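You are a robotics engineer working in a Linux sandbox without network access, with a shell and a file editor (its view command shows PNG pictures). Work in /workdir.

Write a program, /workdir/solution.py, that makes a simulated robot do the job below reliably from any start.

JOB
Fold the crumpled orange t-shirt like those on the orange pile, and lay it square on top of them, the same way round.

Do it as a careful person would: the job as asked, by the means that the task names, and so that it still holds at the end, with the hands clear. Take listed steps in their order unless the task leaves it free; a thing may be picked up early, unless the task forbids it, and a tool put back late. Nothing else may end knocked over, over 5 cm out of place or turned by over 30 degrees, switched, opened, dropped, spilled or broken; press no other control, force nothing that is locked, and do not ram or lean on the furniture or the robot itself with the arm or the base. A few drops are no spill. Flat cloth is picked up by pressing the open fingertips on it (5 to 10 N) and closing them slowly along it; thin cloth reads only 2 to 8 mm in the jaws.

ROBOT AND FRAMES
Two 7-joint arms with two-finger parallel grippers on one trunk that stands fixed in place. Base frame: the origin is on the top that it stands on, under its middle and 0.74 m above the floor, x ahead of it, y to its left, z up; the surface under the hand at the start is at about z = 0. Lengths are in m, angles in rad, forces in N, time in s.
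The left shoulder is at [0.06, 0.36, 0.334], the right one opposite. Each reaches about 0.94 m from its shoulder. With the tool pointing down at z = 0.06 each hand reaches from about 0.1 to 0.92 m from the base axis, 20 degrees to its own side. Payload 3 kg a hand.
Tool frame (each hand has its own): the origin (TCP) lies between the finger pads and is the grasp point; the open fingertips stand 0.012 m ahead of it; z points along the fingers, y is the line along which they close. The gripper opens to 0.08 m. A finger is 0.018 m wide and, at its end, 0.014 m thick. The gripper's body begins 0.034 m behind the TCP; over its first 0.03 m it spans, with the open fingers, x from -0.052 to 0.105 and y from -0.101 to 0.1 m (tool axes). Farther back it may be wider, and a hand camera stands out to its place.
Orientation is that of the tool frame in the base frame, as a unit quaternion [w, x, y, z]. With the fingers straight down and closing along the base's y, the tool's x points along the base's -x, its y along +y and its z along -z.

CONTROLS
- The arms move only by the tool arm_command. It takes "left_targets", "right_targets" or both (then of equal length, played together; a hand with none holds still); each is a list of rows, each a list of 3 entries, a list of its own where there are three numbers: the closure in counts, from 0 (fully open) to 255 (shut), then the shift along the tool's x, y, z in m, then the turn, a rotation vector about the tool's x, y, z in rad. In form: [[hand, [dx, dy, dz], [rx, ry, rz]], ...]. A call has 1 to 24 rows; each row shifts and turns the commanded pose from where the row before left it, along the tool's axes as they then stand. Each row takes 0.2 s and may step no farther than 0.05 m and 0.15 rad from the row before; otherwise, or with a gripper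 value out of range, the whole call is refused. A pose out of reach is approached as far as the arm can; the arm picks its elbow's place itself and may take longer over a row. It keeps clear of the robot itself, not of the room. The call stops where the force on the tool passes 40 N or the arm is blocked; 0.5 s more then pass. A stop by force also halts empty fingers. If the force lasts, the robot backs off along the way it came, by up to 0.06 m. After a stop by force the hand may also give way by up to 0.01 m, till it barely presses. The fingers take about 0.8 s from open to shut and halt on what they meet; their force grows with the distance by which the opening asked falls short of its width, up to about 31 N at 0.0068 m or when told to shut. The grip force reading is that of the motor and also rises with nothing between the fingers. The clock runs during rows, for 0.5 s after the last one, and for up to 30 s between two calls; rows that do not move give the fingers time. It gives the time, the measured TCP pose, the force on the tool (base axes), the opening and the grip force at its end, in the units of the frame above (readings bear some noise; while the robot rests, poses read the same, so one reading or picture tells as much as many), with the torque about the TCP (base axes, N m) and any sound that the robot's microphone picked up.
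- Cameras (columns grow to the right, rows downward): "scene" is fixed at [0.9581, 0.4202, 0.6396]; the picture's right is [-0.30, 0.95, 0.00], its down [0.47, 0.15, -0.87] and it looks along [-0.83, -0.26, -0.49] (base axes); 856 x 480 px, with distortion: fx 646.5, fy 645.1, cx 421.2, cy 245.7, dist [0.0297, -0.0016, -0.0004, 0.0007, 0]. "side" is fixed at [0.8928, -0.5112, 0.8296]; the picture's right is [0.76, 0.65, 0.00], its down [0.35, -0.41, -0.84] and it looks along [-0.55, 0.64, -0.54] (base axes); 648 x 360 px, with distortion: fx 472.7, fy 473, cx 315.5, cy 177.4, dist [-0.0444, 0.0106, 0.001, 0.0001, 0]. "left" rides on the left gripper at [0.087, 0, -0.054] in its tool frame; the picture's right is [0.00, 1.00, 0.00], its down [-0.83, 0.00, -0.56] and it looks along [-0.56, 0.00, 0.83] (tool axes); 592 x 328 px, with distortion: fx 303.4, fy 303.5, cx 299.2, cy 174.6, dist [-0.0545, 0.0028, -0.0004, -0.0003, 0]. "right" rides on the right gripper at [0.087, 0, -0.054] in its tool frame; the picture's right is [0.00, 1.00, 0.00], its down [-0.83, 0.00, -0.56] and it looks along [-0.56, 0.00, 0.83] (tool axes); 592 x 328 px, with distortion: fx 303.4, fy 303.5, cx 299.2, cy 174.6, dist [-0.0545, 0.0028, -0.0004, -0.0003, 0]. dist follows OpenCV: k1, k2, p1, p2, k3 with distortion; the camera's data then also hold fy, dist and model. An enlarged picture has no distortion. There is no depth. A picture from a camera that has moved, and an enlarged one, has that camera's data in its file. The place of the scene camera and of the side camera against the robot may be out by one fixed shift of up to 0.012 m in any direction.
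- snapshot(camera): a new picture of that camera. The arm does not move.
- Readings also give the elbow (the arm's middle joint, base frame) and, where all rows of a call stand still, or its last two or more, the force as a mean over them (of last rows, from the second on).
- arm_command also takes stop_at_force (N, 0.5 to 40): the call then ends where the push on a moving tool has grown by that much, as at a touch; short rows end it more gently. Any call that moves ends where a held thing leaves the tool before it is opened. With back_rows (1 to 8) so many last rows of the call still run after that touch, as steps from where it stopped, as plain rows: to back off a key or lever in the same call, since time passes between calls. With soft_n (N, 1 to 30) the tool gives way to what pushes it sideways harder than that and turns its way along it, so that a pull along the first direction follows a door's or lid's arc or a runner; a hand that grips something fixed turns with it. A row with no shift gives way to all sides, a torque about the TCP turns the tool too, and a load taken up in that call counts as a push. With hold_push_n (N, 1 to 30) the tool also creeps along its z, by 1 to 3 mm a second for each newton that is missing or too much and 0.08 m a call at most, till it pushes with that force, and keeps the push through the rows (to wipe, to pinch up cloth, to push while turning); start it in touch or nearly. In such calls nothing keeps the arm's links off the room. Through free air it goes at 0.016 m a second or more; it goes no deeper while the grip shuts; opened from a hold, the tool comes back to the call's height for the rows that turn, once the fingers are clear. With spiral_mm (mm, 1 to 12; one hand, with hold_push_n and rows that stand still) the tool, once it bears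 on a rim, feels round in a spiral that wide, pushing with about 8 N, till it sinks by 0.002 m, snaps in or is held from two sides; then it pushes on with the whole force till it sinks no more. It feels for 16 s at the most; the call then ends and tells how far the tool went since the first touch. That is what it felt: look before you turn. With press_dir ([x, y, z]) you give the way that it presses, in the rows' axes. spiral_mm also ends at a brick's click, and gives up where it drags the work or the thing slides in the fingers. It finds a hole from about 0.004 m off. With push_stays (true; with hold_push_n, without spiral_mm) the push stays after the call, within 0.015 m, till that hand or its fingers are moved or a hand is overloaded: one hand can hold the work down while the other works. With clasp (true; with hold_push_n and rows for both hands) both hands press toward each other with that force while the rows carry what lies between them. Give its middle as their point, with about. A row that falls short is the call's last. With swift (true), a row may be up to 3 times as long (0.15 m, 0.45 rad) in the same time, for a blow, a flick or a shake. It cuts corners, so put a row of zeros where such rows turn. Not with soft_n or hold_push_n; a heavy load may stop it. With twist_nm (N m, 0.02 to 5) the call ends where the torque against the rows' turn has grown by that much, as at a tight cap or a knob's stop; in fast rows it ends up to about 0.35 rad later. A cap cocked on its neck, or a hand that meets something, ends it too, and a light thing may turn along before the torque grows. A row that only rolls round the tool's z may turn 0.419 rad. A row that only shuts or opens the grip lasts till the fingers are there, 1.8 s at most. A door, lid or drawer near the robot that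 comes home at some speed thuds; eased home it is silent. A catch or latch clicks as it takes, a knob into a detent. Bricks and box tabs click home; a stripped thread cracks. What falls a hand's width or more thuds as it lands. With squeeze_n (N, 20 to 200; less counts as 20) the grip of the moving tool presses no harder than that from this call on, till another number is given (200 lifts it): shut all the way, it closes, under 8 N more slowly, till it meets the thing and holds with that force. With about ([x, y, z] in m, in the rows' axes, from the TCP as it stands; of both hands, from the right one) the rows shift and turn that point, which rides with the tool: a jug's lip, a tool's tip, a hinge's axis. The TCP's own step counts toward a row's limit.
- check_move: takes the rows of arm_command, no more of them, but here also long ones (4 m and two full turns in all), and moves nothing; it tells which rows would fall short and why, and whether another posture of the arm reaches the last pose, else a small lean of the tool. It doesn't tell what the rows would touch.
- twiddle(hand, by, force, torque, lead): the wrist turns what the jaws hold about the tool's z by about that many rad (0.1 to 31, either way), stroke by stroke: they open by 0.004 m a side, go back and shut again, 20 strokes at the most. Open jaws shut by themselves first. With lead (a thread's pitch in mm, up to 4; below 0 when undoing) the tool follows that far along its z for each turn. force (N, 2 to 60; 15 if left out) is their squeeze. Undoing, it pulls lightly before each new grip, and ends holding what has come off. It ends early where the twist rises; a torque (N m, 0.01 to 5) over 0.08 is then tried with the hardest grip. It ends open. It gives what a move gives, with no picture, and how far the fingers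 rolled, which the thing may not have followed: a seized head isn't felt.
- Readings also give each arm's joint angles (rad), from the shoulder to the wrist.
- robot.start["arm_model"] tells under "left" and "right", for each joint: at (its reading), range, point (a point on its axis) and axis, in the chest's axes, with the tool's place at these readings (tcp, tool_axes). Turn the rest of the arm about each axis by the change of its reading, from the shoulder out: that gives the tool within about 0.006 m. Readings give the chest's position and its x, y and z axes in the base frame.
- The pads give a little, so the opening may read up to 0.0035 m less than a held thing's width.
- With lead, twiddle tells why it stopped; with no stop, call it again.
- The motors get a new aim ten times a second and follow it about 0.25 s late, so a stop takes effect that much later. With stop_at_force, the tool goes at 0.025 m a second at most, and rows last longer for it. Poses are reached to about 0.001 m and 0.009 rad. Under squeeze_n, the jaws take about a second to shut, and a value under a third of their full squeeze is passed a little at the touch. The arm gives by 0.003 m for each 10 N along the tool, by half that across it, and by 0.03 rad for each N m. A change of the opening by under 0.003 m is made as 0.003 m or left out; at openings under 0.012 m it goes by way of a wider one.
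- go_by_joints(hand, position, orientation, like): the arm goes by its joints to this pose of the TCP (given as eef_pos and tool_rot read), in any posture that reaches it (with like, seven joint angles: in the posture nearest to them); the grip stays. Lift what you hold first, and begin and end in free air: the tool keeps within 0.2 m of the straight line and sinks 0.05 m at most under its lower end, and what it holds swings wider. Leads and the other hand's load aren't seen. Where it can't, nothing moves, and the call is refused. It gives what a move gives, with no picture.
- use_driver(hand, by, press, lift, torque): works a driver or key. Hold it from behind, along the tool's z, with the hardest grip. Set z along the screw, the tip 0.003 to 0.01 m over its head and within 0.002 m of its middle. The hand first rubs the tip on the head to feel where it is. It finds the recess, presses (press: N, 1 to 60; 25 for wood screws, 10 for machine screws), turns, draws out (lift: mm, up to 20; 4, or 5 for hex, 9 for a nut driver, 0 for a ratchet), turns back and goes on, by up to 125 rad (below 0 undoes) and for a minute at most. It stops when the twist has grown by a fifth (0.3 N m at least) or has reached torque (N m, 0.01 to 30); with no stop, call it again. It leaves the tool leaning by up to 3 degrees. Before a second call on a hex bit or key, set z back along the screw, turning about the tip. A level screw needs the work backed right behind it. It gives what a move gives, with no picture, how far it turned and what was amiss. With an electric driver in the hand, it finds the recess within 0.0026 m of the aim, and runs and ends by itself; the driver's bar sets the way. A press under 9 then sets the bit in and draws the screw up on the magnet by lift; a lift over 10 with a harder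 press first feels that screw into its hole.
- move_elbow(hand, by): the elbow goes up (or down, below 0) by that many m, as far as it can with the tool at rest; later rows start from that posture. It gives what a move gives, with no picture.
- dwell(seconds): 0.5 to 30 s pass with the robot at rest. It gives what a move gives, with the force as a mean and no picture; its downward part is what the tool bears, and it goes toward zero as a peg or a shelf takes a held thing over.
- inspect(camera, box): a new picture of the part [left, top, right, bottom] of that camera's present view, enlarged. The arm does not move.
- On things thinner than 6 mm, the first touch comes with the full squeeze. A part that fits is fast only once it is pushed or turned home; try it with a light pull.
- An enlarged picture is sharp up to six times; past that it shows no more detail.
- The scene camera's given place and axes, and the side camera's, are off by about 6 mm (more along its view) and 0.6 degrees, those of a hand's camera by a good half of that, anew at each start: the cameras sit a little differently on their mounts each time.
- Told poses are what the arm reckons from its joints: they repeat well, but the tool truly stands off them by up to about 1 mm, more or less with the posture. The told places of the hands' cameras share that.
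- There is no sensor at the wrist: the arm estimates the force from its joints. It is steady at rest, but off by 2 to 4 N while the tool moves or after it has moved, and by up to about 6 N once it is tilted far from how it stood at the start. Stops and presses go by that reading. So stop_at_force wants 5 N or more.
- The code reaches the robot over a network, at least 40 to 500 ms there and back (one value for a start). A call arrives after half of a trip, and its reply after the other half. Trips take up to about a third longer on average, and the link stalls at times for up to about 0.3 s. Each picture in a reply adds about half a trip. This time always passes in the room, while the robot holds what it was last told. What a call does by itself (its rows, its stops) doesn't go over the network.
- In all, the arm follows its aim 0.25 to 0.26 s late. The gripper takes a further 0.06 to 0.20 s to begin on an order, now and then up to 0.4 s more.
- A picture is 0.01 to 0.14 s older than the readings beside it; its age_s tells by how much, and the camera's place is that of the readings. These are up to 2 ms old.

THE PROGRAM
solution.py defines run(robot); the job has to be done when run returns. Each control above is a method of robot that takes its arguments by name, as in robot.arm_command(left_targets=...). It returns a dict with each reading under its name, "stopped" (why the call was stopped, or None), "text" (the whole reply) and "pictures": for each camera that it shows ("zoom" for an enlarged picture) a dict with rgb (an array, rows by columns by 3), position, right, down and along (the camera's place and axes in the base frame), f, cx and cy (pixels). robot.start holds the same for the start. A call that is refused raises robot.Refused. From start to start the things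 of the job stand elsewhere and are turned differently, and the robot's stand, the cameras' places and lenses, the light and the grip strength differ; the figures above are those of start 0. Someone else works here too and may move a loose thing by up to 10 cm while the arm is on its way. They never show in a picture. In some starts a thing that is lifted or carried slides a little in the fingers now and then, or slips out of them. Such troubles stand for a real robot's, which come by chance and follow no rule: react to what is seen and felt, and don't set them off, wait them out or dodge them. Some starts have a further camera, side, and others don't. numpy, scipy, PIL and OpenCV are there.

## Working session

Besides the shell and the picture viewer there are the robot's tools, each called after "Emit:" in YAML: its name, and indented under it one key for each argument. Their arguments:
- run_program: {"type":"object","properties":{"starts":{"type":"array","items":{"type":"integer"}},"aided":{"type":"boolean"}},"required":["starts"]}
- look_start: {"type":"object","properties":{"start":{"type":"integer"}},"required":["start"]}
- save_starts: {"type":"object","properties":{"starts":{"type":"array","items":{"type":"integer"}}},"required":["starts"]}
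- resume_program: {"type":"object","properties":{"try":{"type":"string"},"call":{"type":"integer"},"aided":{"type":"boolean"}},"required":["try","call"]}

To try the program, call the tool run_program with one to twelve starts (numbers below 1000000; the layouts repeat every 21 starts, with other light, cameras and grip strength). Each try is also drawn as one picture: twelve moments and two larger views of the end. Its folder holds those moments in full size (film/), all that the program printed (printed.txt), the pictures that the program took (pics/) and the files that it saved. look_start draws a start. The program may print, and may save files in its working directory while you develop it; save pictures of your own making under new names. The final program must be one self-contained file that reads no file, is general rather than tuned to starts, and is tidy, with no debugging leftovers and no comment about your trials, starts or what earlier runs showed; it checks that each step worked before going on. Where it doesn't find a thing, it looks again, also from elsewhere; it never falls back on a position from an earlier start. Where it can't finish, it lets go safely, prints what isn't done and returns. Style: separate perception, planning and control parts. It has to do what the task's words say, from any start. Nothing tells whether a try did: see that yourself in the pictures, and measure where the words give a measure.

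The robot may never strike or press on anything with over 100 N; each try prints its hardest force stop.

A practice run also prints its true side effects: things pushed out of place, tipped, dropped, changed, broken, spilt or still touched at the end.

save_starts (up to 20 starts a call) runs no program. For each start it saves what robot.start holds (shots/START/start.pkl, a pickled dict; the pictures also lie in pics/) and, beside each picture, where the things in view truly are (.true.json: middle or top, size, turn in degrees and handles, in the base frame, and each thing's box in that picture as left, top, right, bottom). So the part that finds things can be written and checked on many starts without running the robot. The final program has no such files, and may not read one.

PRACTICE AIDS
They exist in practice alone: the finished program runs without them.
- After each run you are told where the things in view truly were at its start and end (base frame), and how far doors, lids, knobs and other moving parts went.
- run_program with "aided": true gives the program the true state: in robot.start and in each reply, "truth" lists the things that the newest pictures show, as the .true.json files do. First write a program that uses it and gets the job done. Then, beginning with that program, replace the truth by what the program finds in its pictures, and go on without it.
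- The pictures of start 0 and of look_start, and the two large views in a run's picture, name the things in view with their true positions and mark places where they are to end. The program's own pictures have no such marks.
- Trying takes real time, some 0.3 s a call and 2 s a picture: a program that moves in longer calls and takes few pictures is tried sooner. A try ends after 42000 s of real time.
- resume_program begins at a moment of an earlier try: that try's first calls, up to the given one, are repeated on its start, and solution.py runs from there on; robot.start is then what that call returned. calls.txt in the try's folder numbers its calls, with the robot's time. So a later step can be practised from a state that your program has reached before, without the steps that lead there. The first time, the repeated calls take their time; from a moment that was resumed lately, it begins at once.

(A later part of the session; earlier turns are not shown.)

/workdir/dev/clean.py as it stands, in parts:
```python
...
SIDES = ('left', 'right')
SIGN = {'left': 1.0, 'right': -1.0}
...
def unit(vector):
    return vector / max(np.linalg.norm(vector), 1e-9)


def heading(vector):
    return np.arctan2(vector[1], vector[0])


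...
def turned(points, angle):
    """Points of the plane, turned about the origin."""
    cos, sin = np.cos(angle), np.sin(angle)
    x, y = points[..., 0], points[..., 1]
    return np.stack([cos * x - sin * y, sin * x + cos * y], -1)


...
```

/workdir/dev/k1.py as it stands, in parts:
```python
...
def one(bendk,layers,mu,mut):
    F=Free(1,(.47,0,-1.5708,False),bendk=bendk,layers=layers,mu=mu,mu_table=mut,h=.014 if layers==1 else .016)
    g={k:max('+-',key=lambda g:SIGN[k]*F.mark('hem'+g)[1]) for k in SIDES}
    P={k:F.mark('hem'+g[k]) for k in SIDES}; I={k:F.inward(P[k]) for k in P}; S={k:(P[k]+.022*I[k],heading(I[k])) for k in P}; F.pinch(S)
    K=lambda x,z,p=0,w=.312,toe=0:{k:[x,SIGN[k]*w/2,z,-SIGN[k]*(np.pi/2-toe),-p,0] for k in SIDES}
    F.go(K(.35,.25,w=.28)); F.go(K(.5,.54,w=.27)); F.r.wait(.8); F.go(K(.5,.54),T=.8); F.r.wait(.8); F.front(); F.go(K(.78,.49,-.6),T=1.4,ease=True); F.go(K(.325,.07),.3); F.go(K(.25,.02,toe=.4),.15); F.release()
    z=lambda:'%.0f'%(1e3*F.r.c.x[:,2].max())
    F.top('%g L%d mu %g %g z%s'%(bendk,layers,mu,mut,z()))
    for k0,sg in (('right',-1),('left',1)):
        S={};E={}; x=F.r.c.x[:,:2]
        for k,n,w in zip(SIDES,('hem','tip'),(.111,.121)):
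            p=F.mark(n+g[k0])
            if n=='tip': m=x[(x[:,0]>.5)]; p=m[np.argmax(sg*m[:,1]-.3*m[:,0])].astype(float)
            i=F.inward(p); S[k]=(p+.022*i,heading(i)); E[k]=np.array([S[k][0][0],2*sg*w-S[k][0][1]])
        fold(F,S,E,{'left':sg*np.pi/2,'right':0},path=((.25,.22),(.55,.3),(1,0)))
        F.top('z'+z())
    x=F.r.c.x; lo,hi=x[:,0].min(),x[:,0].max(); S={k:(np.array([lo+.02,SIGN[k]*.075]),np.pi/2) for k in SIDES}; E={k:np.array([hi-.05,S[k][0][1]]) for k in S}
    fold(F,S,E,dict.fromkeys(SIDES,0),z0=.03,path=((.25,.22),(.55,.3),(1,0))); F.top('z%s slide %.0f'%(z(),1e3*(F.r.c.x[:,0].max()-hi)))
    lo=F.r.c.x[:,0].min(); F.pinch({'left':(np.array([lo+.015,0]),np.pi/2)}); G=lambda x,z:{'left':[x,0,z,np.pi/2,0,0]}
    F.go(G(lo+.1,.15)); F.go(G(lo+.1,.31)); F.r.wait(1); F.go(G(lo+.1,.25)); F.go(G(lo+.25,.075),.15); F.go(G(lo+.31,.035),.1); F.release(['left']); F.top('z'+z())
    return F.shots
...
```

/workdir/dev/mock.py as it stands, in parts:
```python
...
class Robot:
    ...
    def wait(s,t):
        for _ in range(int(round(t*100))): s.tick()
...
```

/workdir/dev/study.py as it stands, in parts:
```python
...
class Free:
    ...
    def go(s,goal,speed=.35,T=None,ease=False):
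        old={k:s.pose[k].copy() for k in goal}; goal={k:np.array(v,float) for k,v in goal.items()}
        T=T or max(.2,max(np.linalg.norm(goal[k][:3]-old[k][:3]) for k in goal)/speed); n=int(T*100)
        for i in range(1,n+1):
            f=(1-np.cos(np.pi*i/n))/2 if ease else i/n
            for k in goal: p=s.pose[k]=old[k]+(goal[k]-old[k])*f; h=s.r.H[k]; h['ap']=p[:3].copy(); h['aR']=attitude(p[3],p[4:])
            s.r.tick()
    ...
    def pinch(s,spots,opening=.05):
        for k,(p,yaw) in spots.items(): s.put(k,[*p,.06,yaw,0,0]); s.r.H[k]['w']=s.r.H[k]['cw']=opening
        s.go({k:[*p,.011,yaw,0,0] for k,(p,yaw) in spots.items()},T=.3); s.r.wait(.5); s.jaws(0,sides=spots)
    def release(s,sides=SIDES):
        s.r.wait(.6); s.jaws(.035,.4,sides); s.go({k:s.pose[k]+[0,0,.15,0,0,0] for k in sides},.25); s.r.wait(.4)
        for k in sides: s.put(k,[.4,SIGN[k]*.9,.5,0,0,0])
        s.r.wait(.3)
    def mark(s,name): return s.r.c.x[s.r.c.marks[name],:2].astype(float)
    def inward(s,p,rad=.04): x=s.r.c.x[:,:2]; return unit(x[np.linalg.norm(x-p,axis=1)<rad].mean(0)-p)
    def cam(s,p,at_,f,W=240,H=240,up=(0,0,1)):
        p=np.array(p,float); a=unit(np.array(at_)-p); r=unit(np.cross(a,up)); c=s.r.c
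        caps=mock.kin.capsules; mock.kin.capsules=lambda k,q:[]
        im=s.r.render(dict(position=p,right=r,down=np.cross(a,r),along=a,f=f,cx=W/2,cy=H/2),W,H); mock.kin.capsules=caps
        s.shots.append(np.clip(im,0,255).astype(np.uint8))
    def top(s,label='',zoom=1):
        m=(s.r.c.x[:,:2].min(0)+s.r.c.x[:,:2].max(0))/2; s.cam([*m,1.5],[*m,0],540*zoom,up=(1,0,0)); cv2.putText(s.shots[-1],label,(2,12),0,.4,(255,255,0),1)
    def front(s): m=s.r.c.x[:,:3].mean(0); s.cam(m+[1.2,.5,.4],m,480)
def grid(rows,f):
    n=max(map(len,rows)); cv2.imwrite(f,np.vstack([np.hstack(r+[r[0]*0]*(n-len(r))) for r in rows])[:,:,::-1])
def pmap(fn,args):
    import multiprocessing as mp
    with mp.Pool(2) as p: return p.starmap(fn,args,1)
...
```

```bash
cd /workdir; cat dev/mock.py dev/runlocal.py; head -30 dev/jit.py; ls runs/009_start3 runs/009_start3/film; cat runs/009_start3/calls.txt | cut -c1-150
```

```text
"""Rough local stand-in for the robot: kinematic arms, XPBD cloth, simple renderer."""
import numpy as np, cv2, os, pickle, time, json
from scipy.spatial.transform import Rotation as Rot
from cloth import *; import kin, geo
SIDES=('left','right'); HERE=os.path.dirname(os.path.abspath(__file__))
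CAM_P=np.array([0.087,0,-0.054]); CAM_R=np.array([[0,1,0],[-0.8266,0,-0.5628],[-0.5628,0,0.8266]])
CORN=np.array([[x,y,-.034] for x in(-.025,.025) for y in(-.1,0,.1)]+[[.105,0,-.04]])
PILES=[(.32,.53),(.37,.48),(.37,.58),(.37,.38),(.32,.38),(.32,.48),(.37,.38),(.37,.48),(.37,.48),(.37,.38),(.32,.38),(.32,.33),(.37,.43),(.37,.58),(.37,.48),(.37,.38),(.37,.38),(.37,.38),(.37,.38),(.37,.38),(.27,.53)]
def boxmesh(c,R,H,n=2):
    V=[];T=[];g=np.linspace(-1,1,n+1)
    for ax in range(3):
        for sg in(-1,1):
            o=len(V)
            for a in g:
                for b in g: V.append(np.roll([sg,a,b],ax))
            for i in range(n):
                for j in range(n): k=o+i*(n+1)+j; T+=[[k,k+1,k+n+1],[k+1,k+n+2,k+n+1]]
    return c+(np.array(V)*H)@R.T,np.array(T)
def capmesh(a,b,r):
    d=b-a; L=np.linalg.norm(d); z=d/max(L,1e-9); x=np.cross(z,[0.3,0.5,0.8]); x/=np.linalg.norm(x); y=np.cross(z,x)
    prof=[(-r,0),(-.7*r,.7*r),(0,r),(L/3,r),(2*L/3,r),(L,r),(L+.7*r,.7*r),(L+r,0)]; an=np.arange(10)*np.pi/5
    V=np.concatenate([a+z*h+q*(np.outer(np.cos(an),x)+np.outer(np.sin(an),y)) for h,q in prof])
    return V,np.array([t for i in range(7) for j in range(10) for t in([i*10+j,i*10+(j+1)%10,i*10+10+j],[i*10+(j+1)%10,i*10+10+(j+1)%10,i*10+10+j])])
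def heap(seed,c):
    f=f'{HERE}/heaps/{seed}_{c.n}.npy'
    if os.path.exists(f): return np.load(f)
    rs=np.random.RandomState(seed); B=f32([box([0,0,-0.02],np.eye(3),[2,2,0.02],0.0015,0.6)]); k=rs.randint(c.n); p0=c.x[k,:3].copy()
    c.w[k]=0; ph=rs.rand(4)*6.3
    for i in range(520):
        t=i/100; z=min(t*0.45,0.7) if t<2.4 else max(0.06,0.7-(t-2.4)*0.3); a=np.clip(t-2,0,1)*0.05
        c.tgt[k,:3]=[p0[0]+a*np.sin(3*t+ph[0]),p0[1]+a*np.sin(2.3*t+ph[1]),z+0.003]
        if i==460: c.w[k]=1
        c.step(B)
    x=c.x.copy(); x[:,:2]-=x[:,:2].mean(0); os.makedirs(HERE+'/heaps',exist_ok=True); np.save(f,x); return x
FLIP={'right':np.array([1,1,1,-1,1,-1,1.]),'left':np.array([-1,1,-1,-1,-1,-1,-1.])}; OFF=np.array([0,0,0,0,0,np.pi,np.pi/4])
def reading(k,q): return (q-OFF)*FLIP[k]
RANGE=[[-2.86234,2.86234],[-1.72788,1.72788],[-2.86234,2.86234],[0.10472,3.03687],[-2.86234,2.86234],[-0.57596,3.12414],[-3.64774,2.07694]]
def arm_model(k,q):
    p,R,P,Z=kin.fk(k,q); o=[0,0,.334]
    return dict(at=reading(k,q).tolist(),range=RANGE,point=(P-o).tolist(),axis=(Z*FLIP[k][:,None]).tolist(),tcp=(p-o).tolist(),tool_axes=R.T.tolist())
def track(k,q,p,R):
    p0,R0,_,_=kin.fk(k,q); w=kin.logR(R0.T@R); n=int(max(np.linalg.norm(p-p0)/.02,np.linalg.norm(w)/.08))+1
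    for i in range(1,n+1):
        g,G=p0+(p-p0)*i/n,R0@Rot.from_rotvec(w*i/n).as_matrix()
        for _ in range(3):
            a,A,P,Z=kin.fk(k,q); e=np.r_[g-a,kin.logR(G@A.T)]; J=np.vstack([np.cross(Z,a-P).T,Z.T]); q=np.clip(q+J.T@np.linalg.solve(J@J.T+1e-4*np.eye(6),e),kin.LO+(k=='left')*np.eye(7)[6]*np.pi/2,np.minimum(kin.HI,[9,9,9,-.47,9,9,9])+(k=='left')*np.eye(7)[6]*np.pi/2)
    a,A,_,_=kin.fk(k,q); return q,np.linalg.norm(a-p),np.linalg.norm(kin.logR(R@A.T))
class Robot:
    class Refused(Exception): pass
    def __init__(s,seed,out=None,flat=None,trouble=False,**kw):
        rs=s.rs=np.random.RandomState(seed+1000); s.out=out; s.trouble=trouble; s.frames=[]; s.warn=[]; s.calls=0; s.npic=0
        px,py=PILES[seed%21]; s.pile=np.array([px,py]); s.pile_yaw=np.radians(1); s.table=(px-0.43,px+0.37,py-1.06,py+0.14)
        kw.setdefault('bendk',np.exp(rs.uniform(np.log(.012),np.log(.033)))); c=s.c=Cloth(**kw); a=rs.rand()*6.28; ctr=[px+rs.uniform(-.07,.03),py-rs.uniform(.35,.44),0]
        if flat is None: x=heap(seed%40,c)[:,:3]
        else: ctr=[flat[0],flat[1],0]; a=flat[2]; x=(s.c.rest-[0,0.245,0])*([1,1,.0015] if flat[3] else [-1,1,-.0015])+[0,0,.003]
        c.x[:,:3]=Rot.from_euler('z',a).apply(x)+ctr; c.v[:]=0
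        s.t=0; s.ticks=0; s.trip=rs.uniform(.04,.5); s.strength=rs.uniform(15,34); s.cast=rs.uniform(.8,1.1)*rs.uniform(.94,1.06,3); s.H={}
        for k,y in zip(SIDES,(py-0.12,py-0.6)):
            p=np.array([rs.uniform(.45,.6),y,rs.uniform(.27,.37)]); R=np.diag([-1.,1,-1])
            s.H[k]=dict(cp=p.copy(),cR=R.copy(),p=p.copy(),R=R.copy(),m=p.copy(),mR=R.copy(),q=kin.ik(k,p,R)[0],w=0.08,cw=0.08,held=None,F=np.zeros(3),bias=rs.randn(3),
                        ep=rs.randn(3)*0.002,eR=Rot.from_rotvec(rs.randn(3)*0.0035).as_matrix(),ap=p.copy(),aR=R.copy())
        s.tex=s.texture(); s.start=s.reply(); s.start['pictures']={}; s.start.update({'arm_model':{k:arm_model(k,s.H[k]['q']) for k in SIDES},'chest position':[0,0,.334],'chest axes':np.eye(3).tolist()}); s.cpu=time.process_time()
    def texture(s):
        D=s.c.D; u,v=np.meshgrid(np.arange(-400,400)/1000,np.arange(0,600)/1000); tex=[]
        n=cv2.GaussianBlur(np.random.RandomState(0).randn(*u.shape),(0,0),1.5)*0.15+1
        for sd in(1,-1):
            im=np.ones(u.shape+(3,))*[186,94,38]*n[...,None]; dep=D['front'] if sd>0 else D['back']
            e=np.hypot(u/(D['neck'][0]+.015),(v-D['neck'][1])/(dep+.015)); im[(e<1)&(e>.9)]*=.8; im[np.abs(v-.016)<.002]*=.85
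            if sd>0:
                r=np.hypot(u,v-D['print_y']); im[r<.058]=(205,205,190); im[r<.043]=(50,88,90); im[r<.019]=(205,205,190); im[r<.007]=(50,88,90)
            tex.append(im)
        return f32(tex)
    def render(s,cam,W,Ht):
        c=s.c; ms=[(c.x[:,:3],c.T,None)]
        for k,h in s.H.items():
            p,R=h['p'],h['R']
            for i,(a,b,r) in enumerate(kin.capsules(k,h['q'])[:9]): ms.append(capmesh(a,b,r)+((200,200,200),))
            ms.append(boxmesh(p+R@[0,0,-.066],R,[.03,.1,.032],4)+((200,200,200),))
            for sg in(-1,1): ms+=[boxmesh(p+R@[0,sg*(h['w']/2+.007),.001],R,[.009,.007,.011])+((50,48,46),),boxmesh(p+R@[0,sg*(h['w']/2+.016),-.02],R,[.01,.008,.018])+((160,163,160),)]
            if np.linalg.norm(cam['position']-p-R@CAM_P)>.02: ms.append(boxmesh(p+R@CAM_P,R,[.016]*3)+((30,30,30),))
        for a,b,r in kin.POLE: ms.append(capmesh(a,b,r)+((55,55,65),))
        PR=Rot.from_euler('z',s.pile_yaw).as_matrix(); ms.append(boxmesh(np.r_[s.pile,.0205],PR,[.116,.1,.0205],6)+((186,94,38),))
        V=np.concatenate([m[0] for m in ms]); o=np.cumsum([0]+[len(m[0]) for m in ms]); T=i32(np.concatenate([m[1]+k for m,k in zip(ms,o)])); part=np.concatenate([[i]*len(m[1]) for i,m in enumerate(ms)])
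        uv=geo.project(cam,V); z=(V-cam['position'])@cam['along']; iz=np.where((z>.012)&(uv[:,0]>-9e3),1/np.maximum(z,1e-3),-1)
        out=np.zeros((Ht*W,4),np.float32); ids=np.full(Ht*W,-1,np.int32); raster(v4(np.c_[uv,iz]),T,len(T),W,Ht,out,ids,0)
        U,Vv=np.meshgrid(np.arange(W),np.arange(Ht)); x=(U.ravel()-cam['cx'])/cam['f']; y=(Vv.ravel()-cam['cy'])/cam['f']
        if 'dist' in cam:
            k=1
            for _ in range(4): k=1+cam['dist'][0]*(x*x+y*y)/k**2
            x,y=x/k,y/k
        ray=np.outer(x,cam['right'])+np.outer(y,cam['down'])+cam['along']; d=np.where(ray[:,2]<-1e-3,-cam['position'][2]/np.minimum(ray[:,2],-1e-3),1e3); G=cam['position']+ray*d[:,None]
        tb=s.table; on=(G[:,0]>tb[0])&(G[:,0]<tb[1])&(G[:,1]>tb[2])&(G[:,1]<tb[3]); im=np.where(on[:,None],[155.,157,148],[52.,88,54]); depth=np.where(on,d,3.)
        m=(ids>=0)&(out[:,2]*depth>.999); t=T[ids[m]]; b=np.c_[1-out[m,0]-out[m,1],out[m,:2]]; pt=part[ids[m]]; depth[m]=1/out[m,2]
        N=np.cross(V[t[:,1]]-V[t[:,0]],V[t[:,2]]-V[t[:,0]]); N/=np.linalg.norm(N,axis=1,keepdims=True)+1e-12; back=(N*ray[m]).sum(1)>0; N*=-np.sign((N*ray[m]).sum(1))[:,None]
        col=np.array([q[2] or (0,0,0) for q in ms],float)[pt]; cl=pt==0; r=(c.rest[t[cl]]*b[cl][...,None]).sum(1)
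        col[cl]=s.tex[(c.side[ids[m][cl]]<0)*1 if c.layers==2 else back[cl]*1,np.clip(r[:,1]*1000,0,599).astype(int),np.clip(r[:,0]*1000+400,0,799).astype(int)]
        pl=(pt==len(ms)-1)&(N[:,2]>.9); r=((V[t[pl]]*b[pl][...,None]).sum(1)-np.r_[s.pile,0])@PR
        col[pl]=s.tex[0,np.clip((c.D['neck'][1]-.116-r[:,0])*1000,0,599).astype(int),(r[:,1]*1000+400).astype(int)]
        im[m]=col*(.62+.38*N@[.25,.15,.956])[:,None]; im=f32(im.reshape(Ht,W,3)); depth=f32(depth.reshape(Ht,W))
        ao=np.clip((depth-cv2.GaussianBlur(np.minimum(depth,3),(0,0),4))/.03,0,1)*(depth<2.9); im*=(1-.35*ao)[...,None]
        return im
    def picture(s,k,box_=None):
        h=s.H[k]; mk=lambda p,R:dict(position=h['p']+h['R']@p,**dict(zip(('right','down','along'),R@h['R'].T)))
        lens=dict(f=303.4,fy=303.4,cx=299.2,cy=174.6,dist=np.array([-.0545,0,0,0,0]),model='radial')
        if box_ is not None:
            l,t,r,b=box_; z=min(592/(r-l),328/(b-t))*.97; lens=dict(f=303.4*z,cx=296-((l+r)/2-299.2)*z,cy=164-((t+b)/2-174.6)*z)
        im=s.render({**mk(CAM_P+h['ep'],CAM_R@h['eR']),**lens},592,328); im=cv2.GaussianBlur(im,(0,0),.9)*s.cast+s.rs.randn(328,592,1)*2
        pic={**mk(CAM_P,CAM_R),**lens,'rgb':np.clip(im,0,255).astype(np.uint8),'age_s':.03}; return pic
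    def overview(s):
        p=np.array([1.35,-0.35,1.05]); a=np.array([.35,0,.17])-p; a/=np.linalg.norm(a); r=np.cross(a,[0,0,1]); r/=np.linalg.norm(r)
        im=np.clip(s.render(dict(position=p,right=r,down=np.cross(a,r),along=a,f=330,cx=140,cy=115),280,230),0,255).astype(np.uint8)
        cv2.putText(im,'%d %.0fs'%(s.calls,s.t),(2,12),0,.45,(255,255,0),1); return im
    def reply(s,stopped=None):
        d=dict(stopped=stopped,text='',clock=round(s.t,1),pictures={}); c=s.c
        for k,h in s.H.items():
            q=Rot.from_matrix(h['R']).as_quat(); d[k+'_eef_pos']=list(map(float,h['p'].round(4))); d[k+'_tool_rot']=list(map(float,q[[3,0,1,2]].round(3)))
            d[k+'_wrist_force']=d[k+'_mean force']=list(map(float,(h['F']+h['bias']+s.rs.randn(3)*.8).round(1))); d[k+'_width']=round(h['w'],4); d[k+'_gripper_force']=s.strength if h['cw']<h['w']+1e-4<.02 else 0.1
            d[k+'_joint angles']=list(reading(k,h['q']).round(3))
        P=lambda k:list(map(float,c.x[c.marks[k],:3].round(3)))
        d['truth']=[dict(name='orange t-shirt',own_corners=[P('hem-'),P('hem+'),P('tip+'),P('tip-')],neck=list(map(float,((c.x[c.marks['neck+']]+c.x[c.marks['neck-']])[:3]/2).round(3))))]
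        s.cpu=time.process_time(); return d
    def note(s,m): s.warn.append('call %d t=%.1f: %s'%(s.calls,s.t,m))
    def tick(s,push=()):
        c=s.c; tb=s.table; B=[box([(tb[0]+tb[1])/2,(tb[2]+tb[3])/2,-.02],np.eye(3),[(tb[1]-tb[0])/2,(tb[3]-tb[2])/2,.02],.0015,c.mu_table),
           box(np.r_[s.pile,.0205],Rot.from_euler('z',s.pile_yaw).as_matrix(),[.108,.094,.0125],.009,.6),box([0,0,.3],np.eye(3),[0.005,0.005,.3],.045,.3)]
        B+=[box([.05,y,.2],np.eye(3),[.015,.005,.2],.07,.3) for y in(-.36,.36)]; active=False
        for k,h in s.H.items():
            p0=h['p'].copy()
            for a,b in(('m','ap'),('p','m')): h[a]=h[a]+(h[b]-h[a])*.085
            for a,b in(('mR','aR'),('R','mR')):
                w=kin.logR(h[a].T@h[b])
                if w@w>1e-10: h[a]=h[a]@Rot.from_rotvec(w*.085).as_matrix()
            p,R=h['p'],h['R']; low=p[2]+.012*R[2,2]-.009*abs(R[2,0])-(h['w']/2+.012)*abs(R[2,1]); fl=s.floor(p); h['press']=0
            cor=p+CORN@R.T
            if s.ticks%10==0 and any(q[2]<s.floor(q) for q in cor): s.note(k+' hand body hits at %s'%p.round(2))
            if low<fl: p[2]+=fl-low; h['press']=(p[2]-h['ap'][2])*3300
            if h['cw']<.012 and h['held'] is None and h['w']>.012:
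                L=(c.x[:,:3]-p)@R; i=np.flatnonzero((abs(L[:,0])<.0105)&(abs(L[:,1])<h['w']/2+.011)&(L[:,2]>-.03)&(L[:,2]<.0145)&(c.w>0)); L=L[i]; E=L.copy()
                if len(i):
                    mid,half=(L[:,1].max()+L[:,1].min())/2,np.ptp(L[:,1])/2; E[:,1]=.002*(L[:,1]-mid)/max(half,.005); E[:,2]=np.maximum(-.03,np.minimum(L[:,2],.0095)-.85*np.maximum(0,half-.008-abs(L[:,1]-mid)))
                h['held']=[i,L,E,h['w']]; c.w[i]=0; h['stop']=min(.012,.002+.0004*len(i)) if len(i) else 0
            if h['held'] is not None and h['cw']>h['w']+.002: s.drop(h); h['held']=None
            h['w']+=np.clip(max(h['cw'],h.get('stop',0) if h['held'] is not None else 0)-h['w'],-.001,.001)
            if h['held'] is not None and len(h['held'][0]):
                i,L,E,w0=h['held']; f=np.clip((w0-h['w'])/(w0-h['stop']),0,1); c.tgt[i,:3]=p+(L+(E-L)*f)@R.T; active=True; h['F']=h['F']*.8+.2*c.f[i,:3].sum(0)
                if f>=1 and np.linalg.norm(h['F'])>s.strength*.9 and not h['press']: s.note(k+' torn out'); s.drop(h)
                elif s.trouble and p[2]>.15 and s.rs.rand()<.00012: s.note(k+' slipped'); s.drop(h)
            else: h['F']=np.zeros(3)
            mv=(p-p0)/10; near=np.linalg.norm(c.x[:,:3]-p,axis=1).min()<.13; active|=near
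            if near: B+=[box(p0+R@[0,0,-.066],R,[.02,.09,.022],.011,.3,mv),box(p0+R@[0,0,-.18],R,[.01,.01,.06],.04,.3,mv),box(p0+R@[.07,0,-.06],R,[.025,.005,.005],.011,.3,mv)]+[box(p0+R@[0,sg*(h['w']/2+.009),-.016],R,[.004,.002,.017],.005,.3,mv) for sg in(-1,1)]
        c.calm=0 if active or np.percentile(np.abs(c.v[:,:3]).max(1),99)>.01 else c.calm+1
        if c.calm<20: c.step(f32(B)); s.busy=getattr(s,'busy',0)+.01
        s.t+=.01; s.ticks+=1
    def drop(s,h): i=h['held'][0]; s.c.w[i]=1; h['held'][0]=i[:0]; h['stop']=0
    def floor(s,p):
        tb=s.table
        if not(tb[0]<p[0]<tb[1] and tb[2]<p[1]<tb[3]): return -1
        return .041 if (abs(p[:2]-s.pile)<[.122,.1075]).all() else .0005
    def wait(s,t):
        for _ in range(int(round(t*100))): s.tick()
    def begin(s):
        if s.c.x[:,2].max()<-.3 or np.ptp(s.c.x[:,:3],axis=0).max()<.08 or s.t>400: raise RuntimeError('shirt lost or time up')
        s.calls+=1; s.wait(min(30,time.process_time()-s.cpu)+s.trip/2)
    def end(s,stopped=None):
        s.wait(s.trip/2)
        if s.out: s.frames.append(s.overview())
        return s.reply(stopped)
    def arm_command(s,left_targets=None,right_targets=None,swift=False,stop_at_force=None,hold_push_n=None,squeeze_n=None,push_stays=None):
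        rows={k:r for k,r in zip(SIDES,(left_targets,right_targets)) if r is not None}; n=len(next(iter(rows.values()))); lim=3 if swift else 1
        json.dumps(rows)
        for r in rows.values():
            if len(r)!=n or not 1<=n<=24 or any(not 0<=g<=255 or np.linalg.norm(d)>.05*lim or np.linalg.norm(w)>(max(.419,.15*lim) if abs(w[0])+abs(w[1])<1e-9 else .15*lim) for g,d,w in r) or swift and hold_push_n: raise s.Refused('bad rows')
        s.begin(); stopped=None; short=False; F0={k:s.H[k]['F'].copy() for k in rows}
        for i in range(n):
            old={};T=.2
            for k,r in rows.items():
                h=s.H[k]; g,d,w=r[i]; old[k]=(h['ap'].copy(),h['aR'].copy()); h['cp']=h['cp']+h['cR']@d; h['cR']=h['cR']@Rot.from_rotvec(w).as_matrix()
                q,e,er=track(k,h['q'],h['cp'],h['cR']); T=max(T,np.abs(q-h['q']).max()/2.2); h['q']=q; h['goal']=kin.fk(k,q)[:2] if e>.003 or er>.02 else (h['cp'].copy(),h['cR'].copy())
                if e>.006 or er>.05: short=True; h['cp'],h['cR']=h['goal'][0].copy(),h['goal'][1].copy(); s.note('%s short by %.3f m %.2f rad at %s q=%s'%(k,e,er,h['cp'].round(2),q.round(1)))
                cw=.08*(1-g/255)
                if abs(cw-h['cw'])>1e-4 and np.abs(np.r_[d,w]).max()<1e-6: T=max(T,abs(cw-h['w'])/.1+.2)
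                h['cw']=cw
                if stop_at_force: T=max(T,np.linalg.norm(d)/.025)
            g=kin.clearance(s.H['left']['q'],s.H['right']['q'])
            if g[0]<.005: s.note('clearance %.3f %s %s L%s R%s'%(g[0],g[1],g[2],s.H['left']['cp'].round(2),s.H['right']['cp'].round(2)))
            m=int(round(T*100))
            for j in range(1,m+1):
                for k in rows:
                    h=s.H[k]; p,R=old[k]
                    if hold_push_n and h.get('press',0)<hold_push_n: dz=h['cR'][:,2]*(.00016 if not h.get('press') else .00005); p+=dz; h['cp']=h['cp']+dz; h['goal']=(h['goal'][0]+dz,h['goal'][1])
                    h['ap']=p+(h['goal'][0]-p)*j/m; h['aR']=R@Rot.from_rotvec(kin.logR(R.T@h['goal'][1])*j/m).as_matrix()
                s.tick()
                if stop_at_force and any(np.linalg.norm(s.H[k]['F']-F0[k])+s.H[k]['press']>stop_at_force for k in rows): stopped='touch'
                if any(s.H[k]['press']>40 for k in rows): stopped='force'; s.note('pressed 40 N')
                if stopped: break
            if stopped:
                for k in rows: h=s.H[k]; h['cp']=h['p'].copy(); h['cR']=h['R'].copy(); h['ap']=h['p'].copy(); h['aR']=h['R'].copy()
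                break
            if short: break
        s.wait(.5); return s.end(stopped)
    def check_move(s,**kw): return dict(text='',stopped=None)
    def move_elbow(s,hand,by):
        s.begin(); h=s.H[hand]; h['q']=kin.ik(hand,h['cp'],h['cR'],np.r_[h['q'][:2],h['q'][2]*.5,h['q'][3:]],80,.1)[0]; s.wait(1.5); return s.end()
    def go_by_joints(s,hand,position,orientation,like=None):
        json.dumps([position,orientation,like]); s.begin(); h=s.H[hand]; R=Rot.from_quat(np.roll(orientation,-1)).as_matrix(); p=np.array(position)
        q,e,er=kin.ik(hand,p,R,np.array(like)*FLIP[hand]+OFF,80,0)
        if e>.003: raise s.Refused('no posture')
        h['q']=q; h['cp'],h['cR'],h['ap'],h['aR']=p.copy(),R.copy(),p.copy(),R.copy(); s.wait(1.5); return s.end()
    def dwell(s,seconds): s.begin(); s.wait(seconds); return s.end()
    def shot(s,name,k,box_=None):
        s.begin(); pic=s.picture(k,box_); s.wait(s.trip); s.npic+=1
        if s.out: cv2.imwrite(f'{s.out}/pics/{s.calls:03d}_{name}.png',pic['rgb'][:,:,::-1]); json.dump({a:np.asarray(b).tolist() for a,b in pic.items() if a!='rgb'},open(f'{s.out}/pics/{s.calls:03d}_{name}.json','w'))
        r=s.reply(); r['pictures']={name:pic}; return r
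    def snapshot(s,camera): return s.shot(camera,camera if camera in SIDES else 'left')
    def inspect(s,camera,box): return s.shot('zoom',camera,box)
    def verdict(s):
        c=s.c; P=(c.x[:,:2]-s.pile)@Rot.from_euler('z',s.pile_yaw).as_matrix()[:2,:2]; lo,hi=P.min(0),P.max(0); edge=np.r_[lo+[.122,.1075],hi-[.122,.1075]]
        neck=(P[c.marks['neck+']]+P[c.marks['neck-']])/2; k=np.argmin(np.linalg.norm(c.rest-[0,c.D['print_y']+.08,1],axis=1)); top=c.x[np.linalg.norm(P-P[k],axis=1)<.012,2].max()-c.x[k,2]
        if c.layers==1: top=max(0,top-.003)+(c.N[k,2]<.5)
        return dict(ok=bool(np.abs(edge).max()<.025 and np.abs(hi-lo-[.244,.215]).max()<.025 and top<.003 and abs(neck[1])<.025 and neck[0]<-.08),edges=(edge*1000).round().astype(int).tolist(),neck=(neck*1000).round().astype(int).tolist(),top=round(float(top),3),zmax=round(float(c.x[:,2].max()),3))
    def film(s,name='film',cols=7,first=0,most=35):
        F=s.frames[first:]; F=[F[int(i)] for i in np.linspace(0,len(F)-1,min(most,len(F)))]; F+=[F[0]*0]*(-len(F)%cols)
        cv2.imwrite(f'{s.out}/{name}.png',np.vstack([np.hstack(F[i:i+cols]) for i in range(0,len(F),cols)])[:,:,::-1])
import sys,os,time,shutil,traceback,contextlib,importlib.util,argparse
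os.environ['OMP_NUM_THREADS']=os.environ['OPENBLAS_NUM_THREADS']='1'
sys.path.insert(0,os.path.dirname(os.path.abspath(__file__)))
import mock,pickle,cv2; cv2.setNumThreads(1)
ap=argparse.ArgumentParser(); ap.add_argument('seeds',nargs='+',type=int); ap.add_argument('-f',default='/workdir/dev/cur.py'); ap.add_argument('-k',default='{}'); ap.add_argument('-o',default='/workdir/local'); a=ap.parse_args()
src=open(a.f).read()
def one(seed):
    out=f'{a.o}/{seed}'; shutil.rmtree(out,ignore_errors=True); os.makedirs(out+'/pics'); os.chdir(out); t=time.time()
    r=mock.Robot(seed,out,**eval(a.k)); ns={'__name__':'solution'}; err=''
    with open('printed.txt','w',buffering=1) as f, contextlib.redirect_stdout(f):
        try: exec(compile(src,a.f,'exec'),ns); ns['run'](r)
        except Exception: err=traceback.format_exc()[-600:]; print(err)
    r.wait(1); r.frames.append(r.overview()); r.film(); open('warn.txt','w').write('\n'.join(r.warn)); pickle.dump((r.c.x,r.frames),open('end.pkl','wb'))
    last=open('printed.txt').read().strip().split('\n')[-1][:100]
    print(seed,'sim %.0fs busy %.0fs real %.0fs'%(r.t,getattr(r,'busy',0),time.time()-t),r.verdict(),'warn',len(r.warn),'|',last,err,flush=True)
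if len(a.seeds)==1: one(a.seeds[0])
else:
    import multiprocessing as mp
    with mp.Pool(2) as p: list(p.imap_unordered(one,a.seeds))
"""Tiny Python-subset -> x86-64 (AVX) compiler. Types: i (int64), f (4 x float32; scalars are broadcast); arrays V (float32 x4), F, I."""
import ast, inspect, textwrap, struct, mmap, ctypes, collections, numpy as np
IT=[0,1,2,11,10]; IL=[3,5,6,7,8,9,12,13,14,15]; XL=list(range(7,16))
def jit(fn):
    tree=ast.parse(textwrap.dedent(inspect.getsource(fn))).body[0]; G=fn.__globals__
    types={a.arg:a.annotation.value for a in tree.args.args}; args=list(types)
    def ty(e):
        if isinstance(e,ast.Constant): return 'i' if isinstance(e.value,int) else 'f'
        if isinstance(e,ast.Name): return types[e.id]
        if isinstance(e,ast.BinOp):
            a,b=ty(e.left),ty(e.right); assert a==b,(ast.unparse(e),a,b); return a
        if isinstance(e,ast.UnaryOp): return ty(e.operand)
        if isinstance(e,ast.Subscript): return 'i' if types[e.value.id]=='I' else 'f'
        if isinstance(e,ast.Call): return 'i' if e.func.id=='toi' else ty(e.args[0]) if e.func.id in('min','max') else 'f'
    use=collections.Counter()
    def scan(n,w):
        if isinstance(n,ast.For): types[n.target.id]='i'; w*=5
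        if isinstance(n,ast.While): w*=5
        if isinstance(n,ast.Assign) and isinstance(n.targets[0],ast.Name):
            t=ty(n.value); assert types.setdefault(n.targets[0].id,t)==t,ast.unparse(n)
        if isinstance(n,ast.Name): use[n.id]+=w
        for c in ast.iter_child_nodes(n): scan(c,w)
    for s in tree.body: scan(s,1)
    loc={}; off=[0]; il,xl=IL[:],XL[:]
    def slot(): off[0]+=16; return ('m',4,None,0,off[0]-16)
    for n in sorted(types,key=lambda n:-use[n]):
        pool=xl if types[n]=='f' else il; loc[n]=('r',pool.pop()) if pool else slot()
    code=bytearray(); consts={}; labels={}; fix=[]; nl=[0]
    def modrm(reg,rm):
        if rm[0]=='r': return bytes([0xC0|(reg&7)<<3|rm[1]&7]),0,rm[1]>>3
runs/009_start3:
calls.txt
film
film.png
log.txt
pics
printed.txt
solution.py

runs/009_start3/film:
00_0s.png
01_13s.png
02_37s.png
03_50s.png
04_63s.png
05_83s.png
06_98s.png
07_120s.png
08_139s.png
09_160s.png
10_194s.png
11_212s.png
1 1.6 s arm_command
2 1.7 s snapshot
3 2.0 s snapshot
4 6.5 s arm_command
5 12.9 s arm_command
6 15.7 s arm_command
7 19.5 s arm_command
8 19.7 s snapshot
9 27.0 s arm_command
10 30.4 s arm_command
11 36.9 s arm_command
12 40.0 s arm_command
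13 43.8 s arm_command
14 43.9 s snapshot
15 46.9 s arm_command
16 49.7 s arm_command
17 56.2 s arm_command
18 59.9 s arm_command
19 63.2 s arm_command
20 63.4 s snapshot
21 67.0 s arm_command
22 69.1 s arm_command
23 72.2 s arm_command
24 77.5 s arm_command
25 83.1 s arm_command
26 84.5 s arm_command
27 87.7 s arm_command
28 92.7 s go_by_joints
29 92.9 s snapshot
30 93.2 s snapshot
31 98.5 s arm_command
32 100.5 s arm_command
33 103.1 s arm_command
34 104.5 s arm_command
35 110.2 s arm_command
36 113.9 s arm_command
37 114.1 s snapshot
38 114.4 s snapshot
39 120.3 s arm_command
40 126.8 s arm_command
41 129.1 s arm_command
42 130.4 s arm_command
43 139.0 s arm_command
44 141.2 s go_by_joints
45 142.9 s go_by_joints
46 143.1 s snapshot
47 143.4 s snapshot
48 148.2 s arm_command
49 151.5 s arm_command
50 153.0 s arm_command
51 154.3 s arm_command
52 160.1 s arm_command
53 161.7 s go_by_joints
54 166.7 s go_by_joints
55 166.8 s snapshot
56 167.1 s snapshot
57 170.8 s arm_command
58 177.3 s arm_command
59 179.4 s arm_command
60 181.5 s arm_command
61 184.7 s arm_command
62 186.9 s go_by_joints
63 187.2 s snapshot
64 187.5 s snapshot
65 193.7 s arm_command
66 196.7 s arm_command
67 199.4 s arm_command
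68 204.9 s arm_command
69 207.0 s arm_command
70 211.8 s arm_command
71 211.9 s snapshot
72 212.2 s snapshot
```

View /workdir/runs/009_start3/film.png

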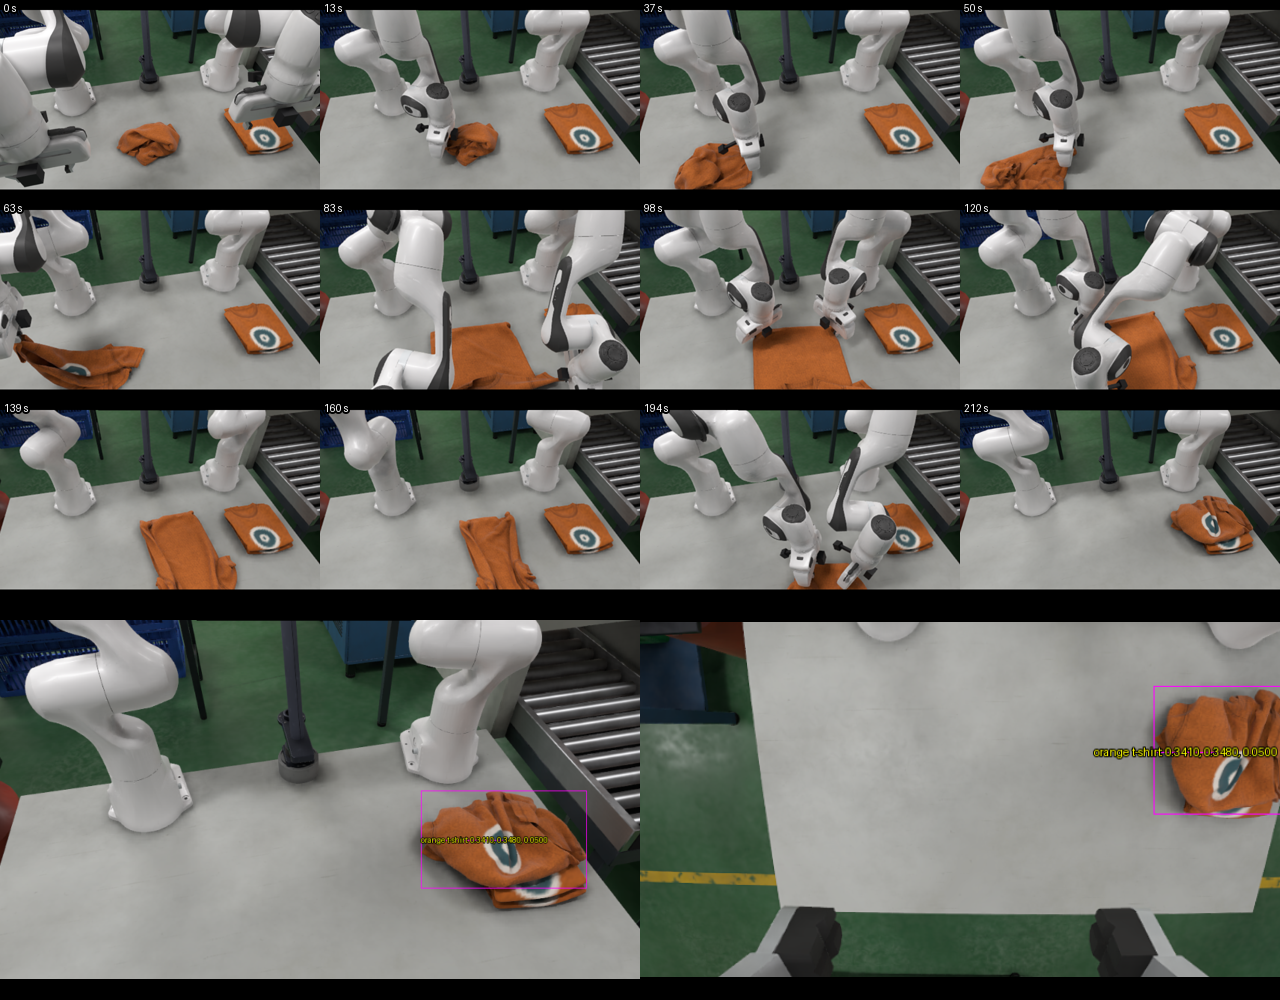

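```bash
cd /workdir; cat dev/ov.py; python3 dev/ov.py pics/o.png "(.15,.78,-.33,.55)" runs/009_start3:3_6
```

```text
import sys; sys.path.insert(0,'/workdir/dev')
from tp import *
def ov(pics,box,res=0.0015,label=''):
    A,B=geo.ortho(pics[0],*box,res=res,z=.008),geo.ortho(pics[1],*box,res=res,z=.008); w=int((box[3]-0.0)/res); im=np.ascontiguousarray(np.hstack([A[:,:w],B[:,w:]]))
    im=np.clip(im*1.25,0,255).astype(np.uint8)
    for x in np.arange(.1,.8,.1):
        for y in np.arange(-.4,.8,.1): cv2.circle(im,(int((box[3]-y)/res),int((box[1]-x)/res)),1,(0,255,255),-1)
    cv2.putText(im,label,(4,14),0,0.5,(255,255,255),1); return im
if __name__=='__main__':
    ims=[]; box=eval(sys.argv[2])
    for a in sys.argv[3:]:
        d,_,sel=a.partition(':'); L=list(looks(d))
        for n,p in eval('L[%s]'%sel.replace('_',':')) if sel else L: ims.append(ov(p,box,label=f'{d.split("start")[-1][-3:]}/{n}'))
    sheet(ims,sys.argv[1],n=min(4,len(ims)) if len(ims)!=6 else 3)
```

View /workdir/pics/o.png

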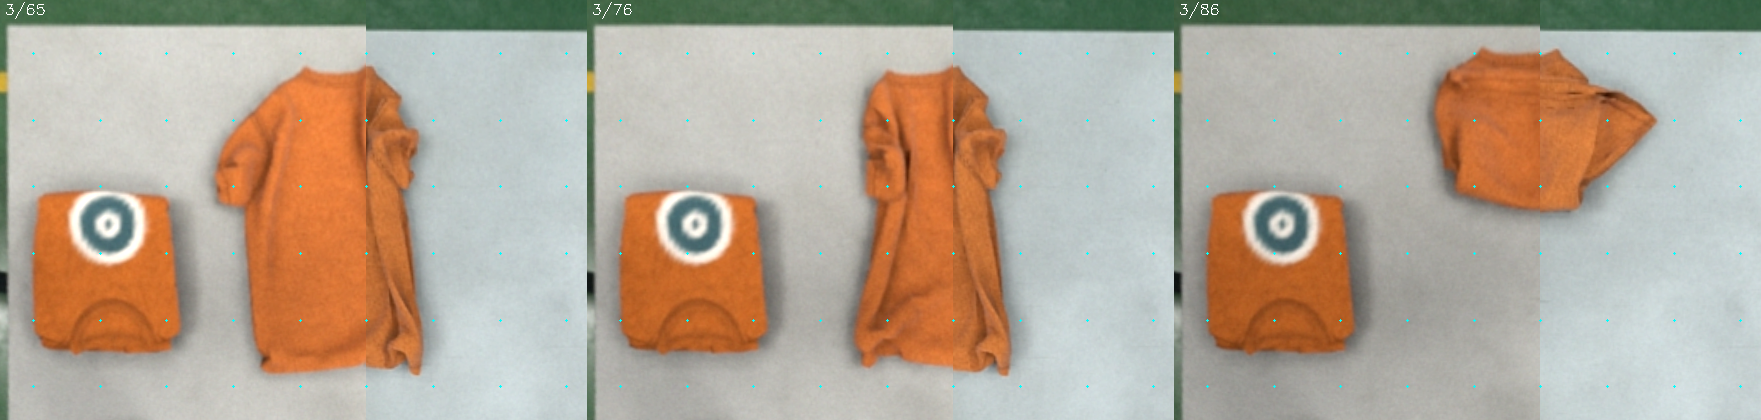

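```bash
cd /workdir/dev; cat > k2.py <<'E'
from study import *
import copy
def under(F,label=''):
    c=F.r.c; x=c.x.copy(); c.x[:,2]=x[:,2].max()-x[:,2]+.003; F.top(label); c.x[:]=x
def near(F,u,v):
    c=F.r.c; return c.x[np.argmin(np.linalg.norm(c.rest[:,:2]-[u,v],axis=1)),:2].astype(float)
def hemlay(F):
    g={k:max('+-',key=lambda g:SIGN[k]*F.mark('hem'+g)[1]) for k in SIDES}
    P={k:F.mark('hem'+g[k]) for k in SIDES}; I={k:F.inward(P[k]) for k in P}; S={k:(P[k]+.022*I[k],heading(I[k])) for k in P}; F.pinch(S)
    K=lambda x,z,p=0,w=.312,toe=0:{k:[x,SIGN[k]*w/2,z,SIGN[k]*(np.pi/2+toe),-p,0] for k in SIDES}
    F.go(K(.55,.25,w=.28)); F.go(K(.35,.54,w=.27)); F.r.wait(.8); F.go(K(.35,.54),T=.8); F.r.wait(.8); F.go(K(.2,.49),T=1.2,ease=True); F.go(K(.62,.07,.3),.3); F.go(K(.68,.02,.25,toe=.4),.15); F.release()
def axis(F):
    c=F.r.c; m=(abs(c.rest[:,0])<.06)&(c.rest[:,1]>.05)&(c.rest[:,1]<.43); A=np.c_[c.rest[m,1],np.ones(m.sum())]; (u,o)=np.linalg.lstsq(A,c.x[m,:2],rcond=None)[0]; return o,unit(u)
def edge(F,p,way,band=.012):
    q=turned(F.r.c.x[:,:2]-p,-heading(way)); return p+way*q[abs(q[:,1])<band,0].max()
def tuck(F,sg,W=(.1,.1),H=.2,inw=.17,opening=.05,path=None,extra=0.,shots=False,lean=0,taut=.005):
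    o,up=axis(F); out=sg*turned(up,np.pi/2); out=out*np.sign(out[1])*sg
    a=edge(F,o+up*.1+out*W[0],-up)+up*.012; b=edge(F,o+up*.35+out*W[1],up)-up*.015; S={'left':(a,heading(up)),'right':(b,heading(up))}; F.pinch(S,opening)
    K=lambda i,z,l=0,t=taut:{k:[*(S[k][0]-out*i-SIGN[k]*up*t/2),z+.015,S[k][1],*(-out*l)] for k in SIDES}
    F.go(K(inw/2,H/2),.25); F.go(K(inw,H),.25); F.r.wait(.6)
    if shots: m=F.r.c.x[:,:3].mean(0); F.cam(m+[1.2,.0,.05],m,700)
    for i,z in path or [(.1,.09),(.05,.04)]: F.go(K(i,z,lean),.2)
    F.go(K(-extra,.005,lean),.15); F.release()
def hang(F,at_=.237,opening=.05,shots=True,inset=.015):
    o,up=axis(F); S={}
    for k in SIDES: out=turned(up,np.pi/2); out=out*np.sign(out[1])*SIGN[k]; S[k]=(edge(F,o+up*at_,out)-out*inset,np.pi/2)
    F.pinch(S,opening); K=lambda d,z,l=0:{k:[*(S[k][0]+[d,0]),z,np.pi/2,-l,0] for k in SIDES}
    F.go(K(0,.3),.25); F.r.wait(1)
    if shots: F.front(); m=F.r.c.x[:,:3].mean(0); F.cam(m+[0,1.2,.05],m,700)
    F.go(K(0,.25),.2); F.go(K(.18,.07,.3),.2); F.go(K(.24,.03,.3),.12); F.release()
def one(bendk,layers,mu,mut):
    F=Free(1,(.43,0,1.5708,True),bendk=bendk,layers=layers,mu=mu,mu_table=mut,h=.014 if layers==1 else .016); hemlay(F)
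    z=lambda:'%.0f'%(1e3*F.r.c.x[:,2].max())
    F.top('%g L%d mu %g %g z%s'%(bendk,layers,mu,mut,z()))
    tuck(F,-1,shots=True); F.top('z'+z()); tuck(F,1); F.top('z'+z()); under(F); hang(F); F.top('%s'%np.ptp(F.r.c.x[:,:3],axis=0).round(3),1.6)
    return F.shots
if __name__=='__main__':
    grid(pmap(one,[(.004,1,.5,.5),(.008,1,.5,.5),(.003,2,.5,.5),(.005,2,.5,.5),(.003,2,.7,.3),(.008,2,.5,.5)]),'/workdir/pics/o.png')
E
time python3 k2.py
```

```text
real	1m16.108s
user	2m28.293s
sys	0m0.334s
```

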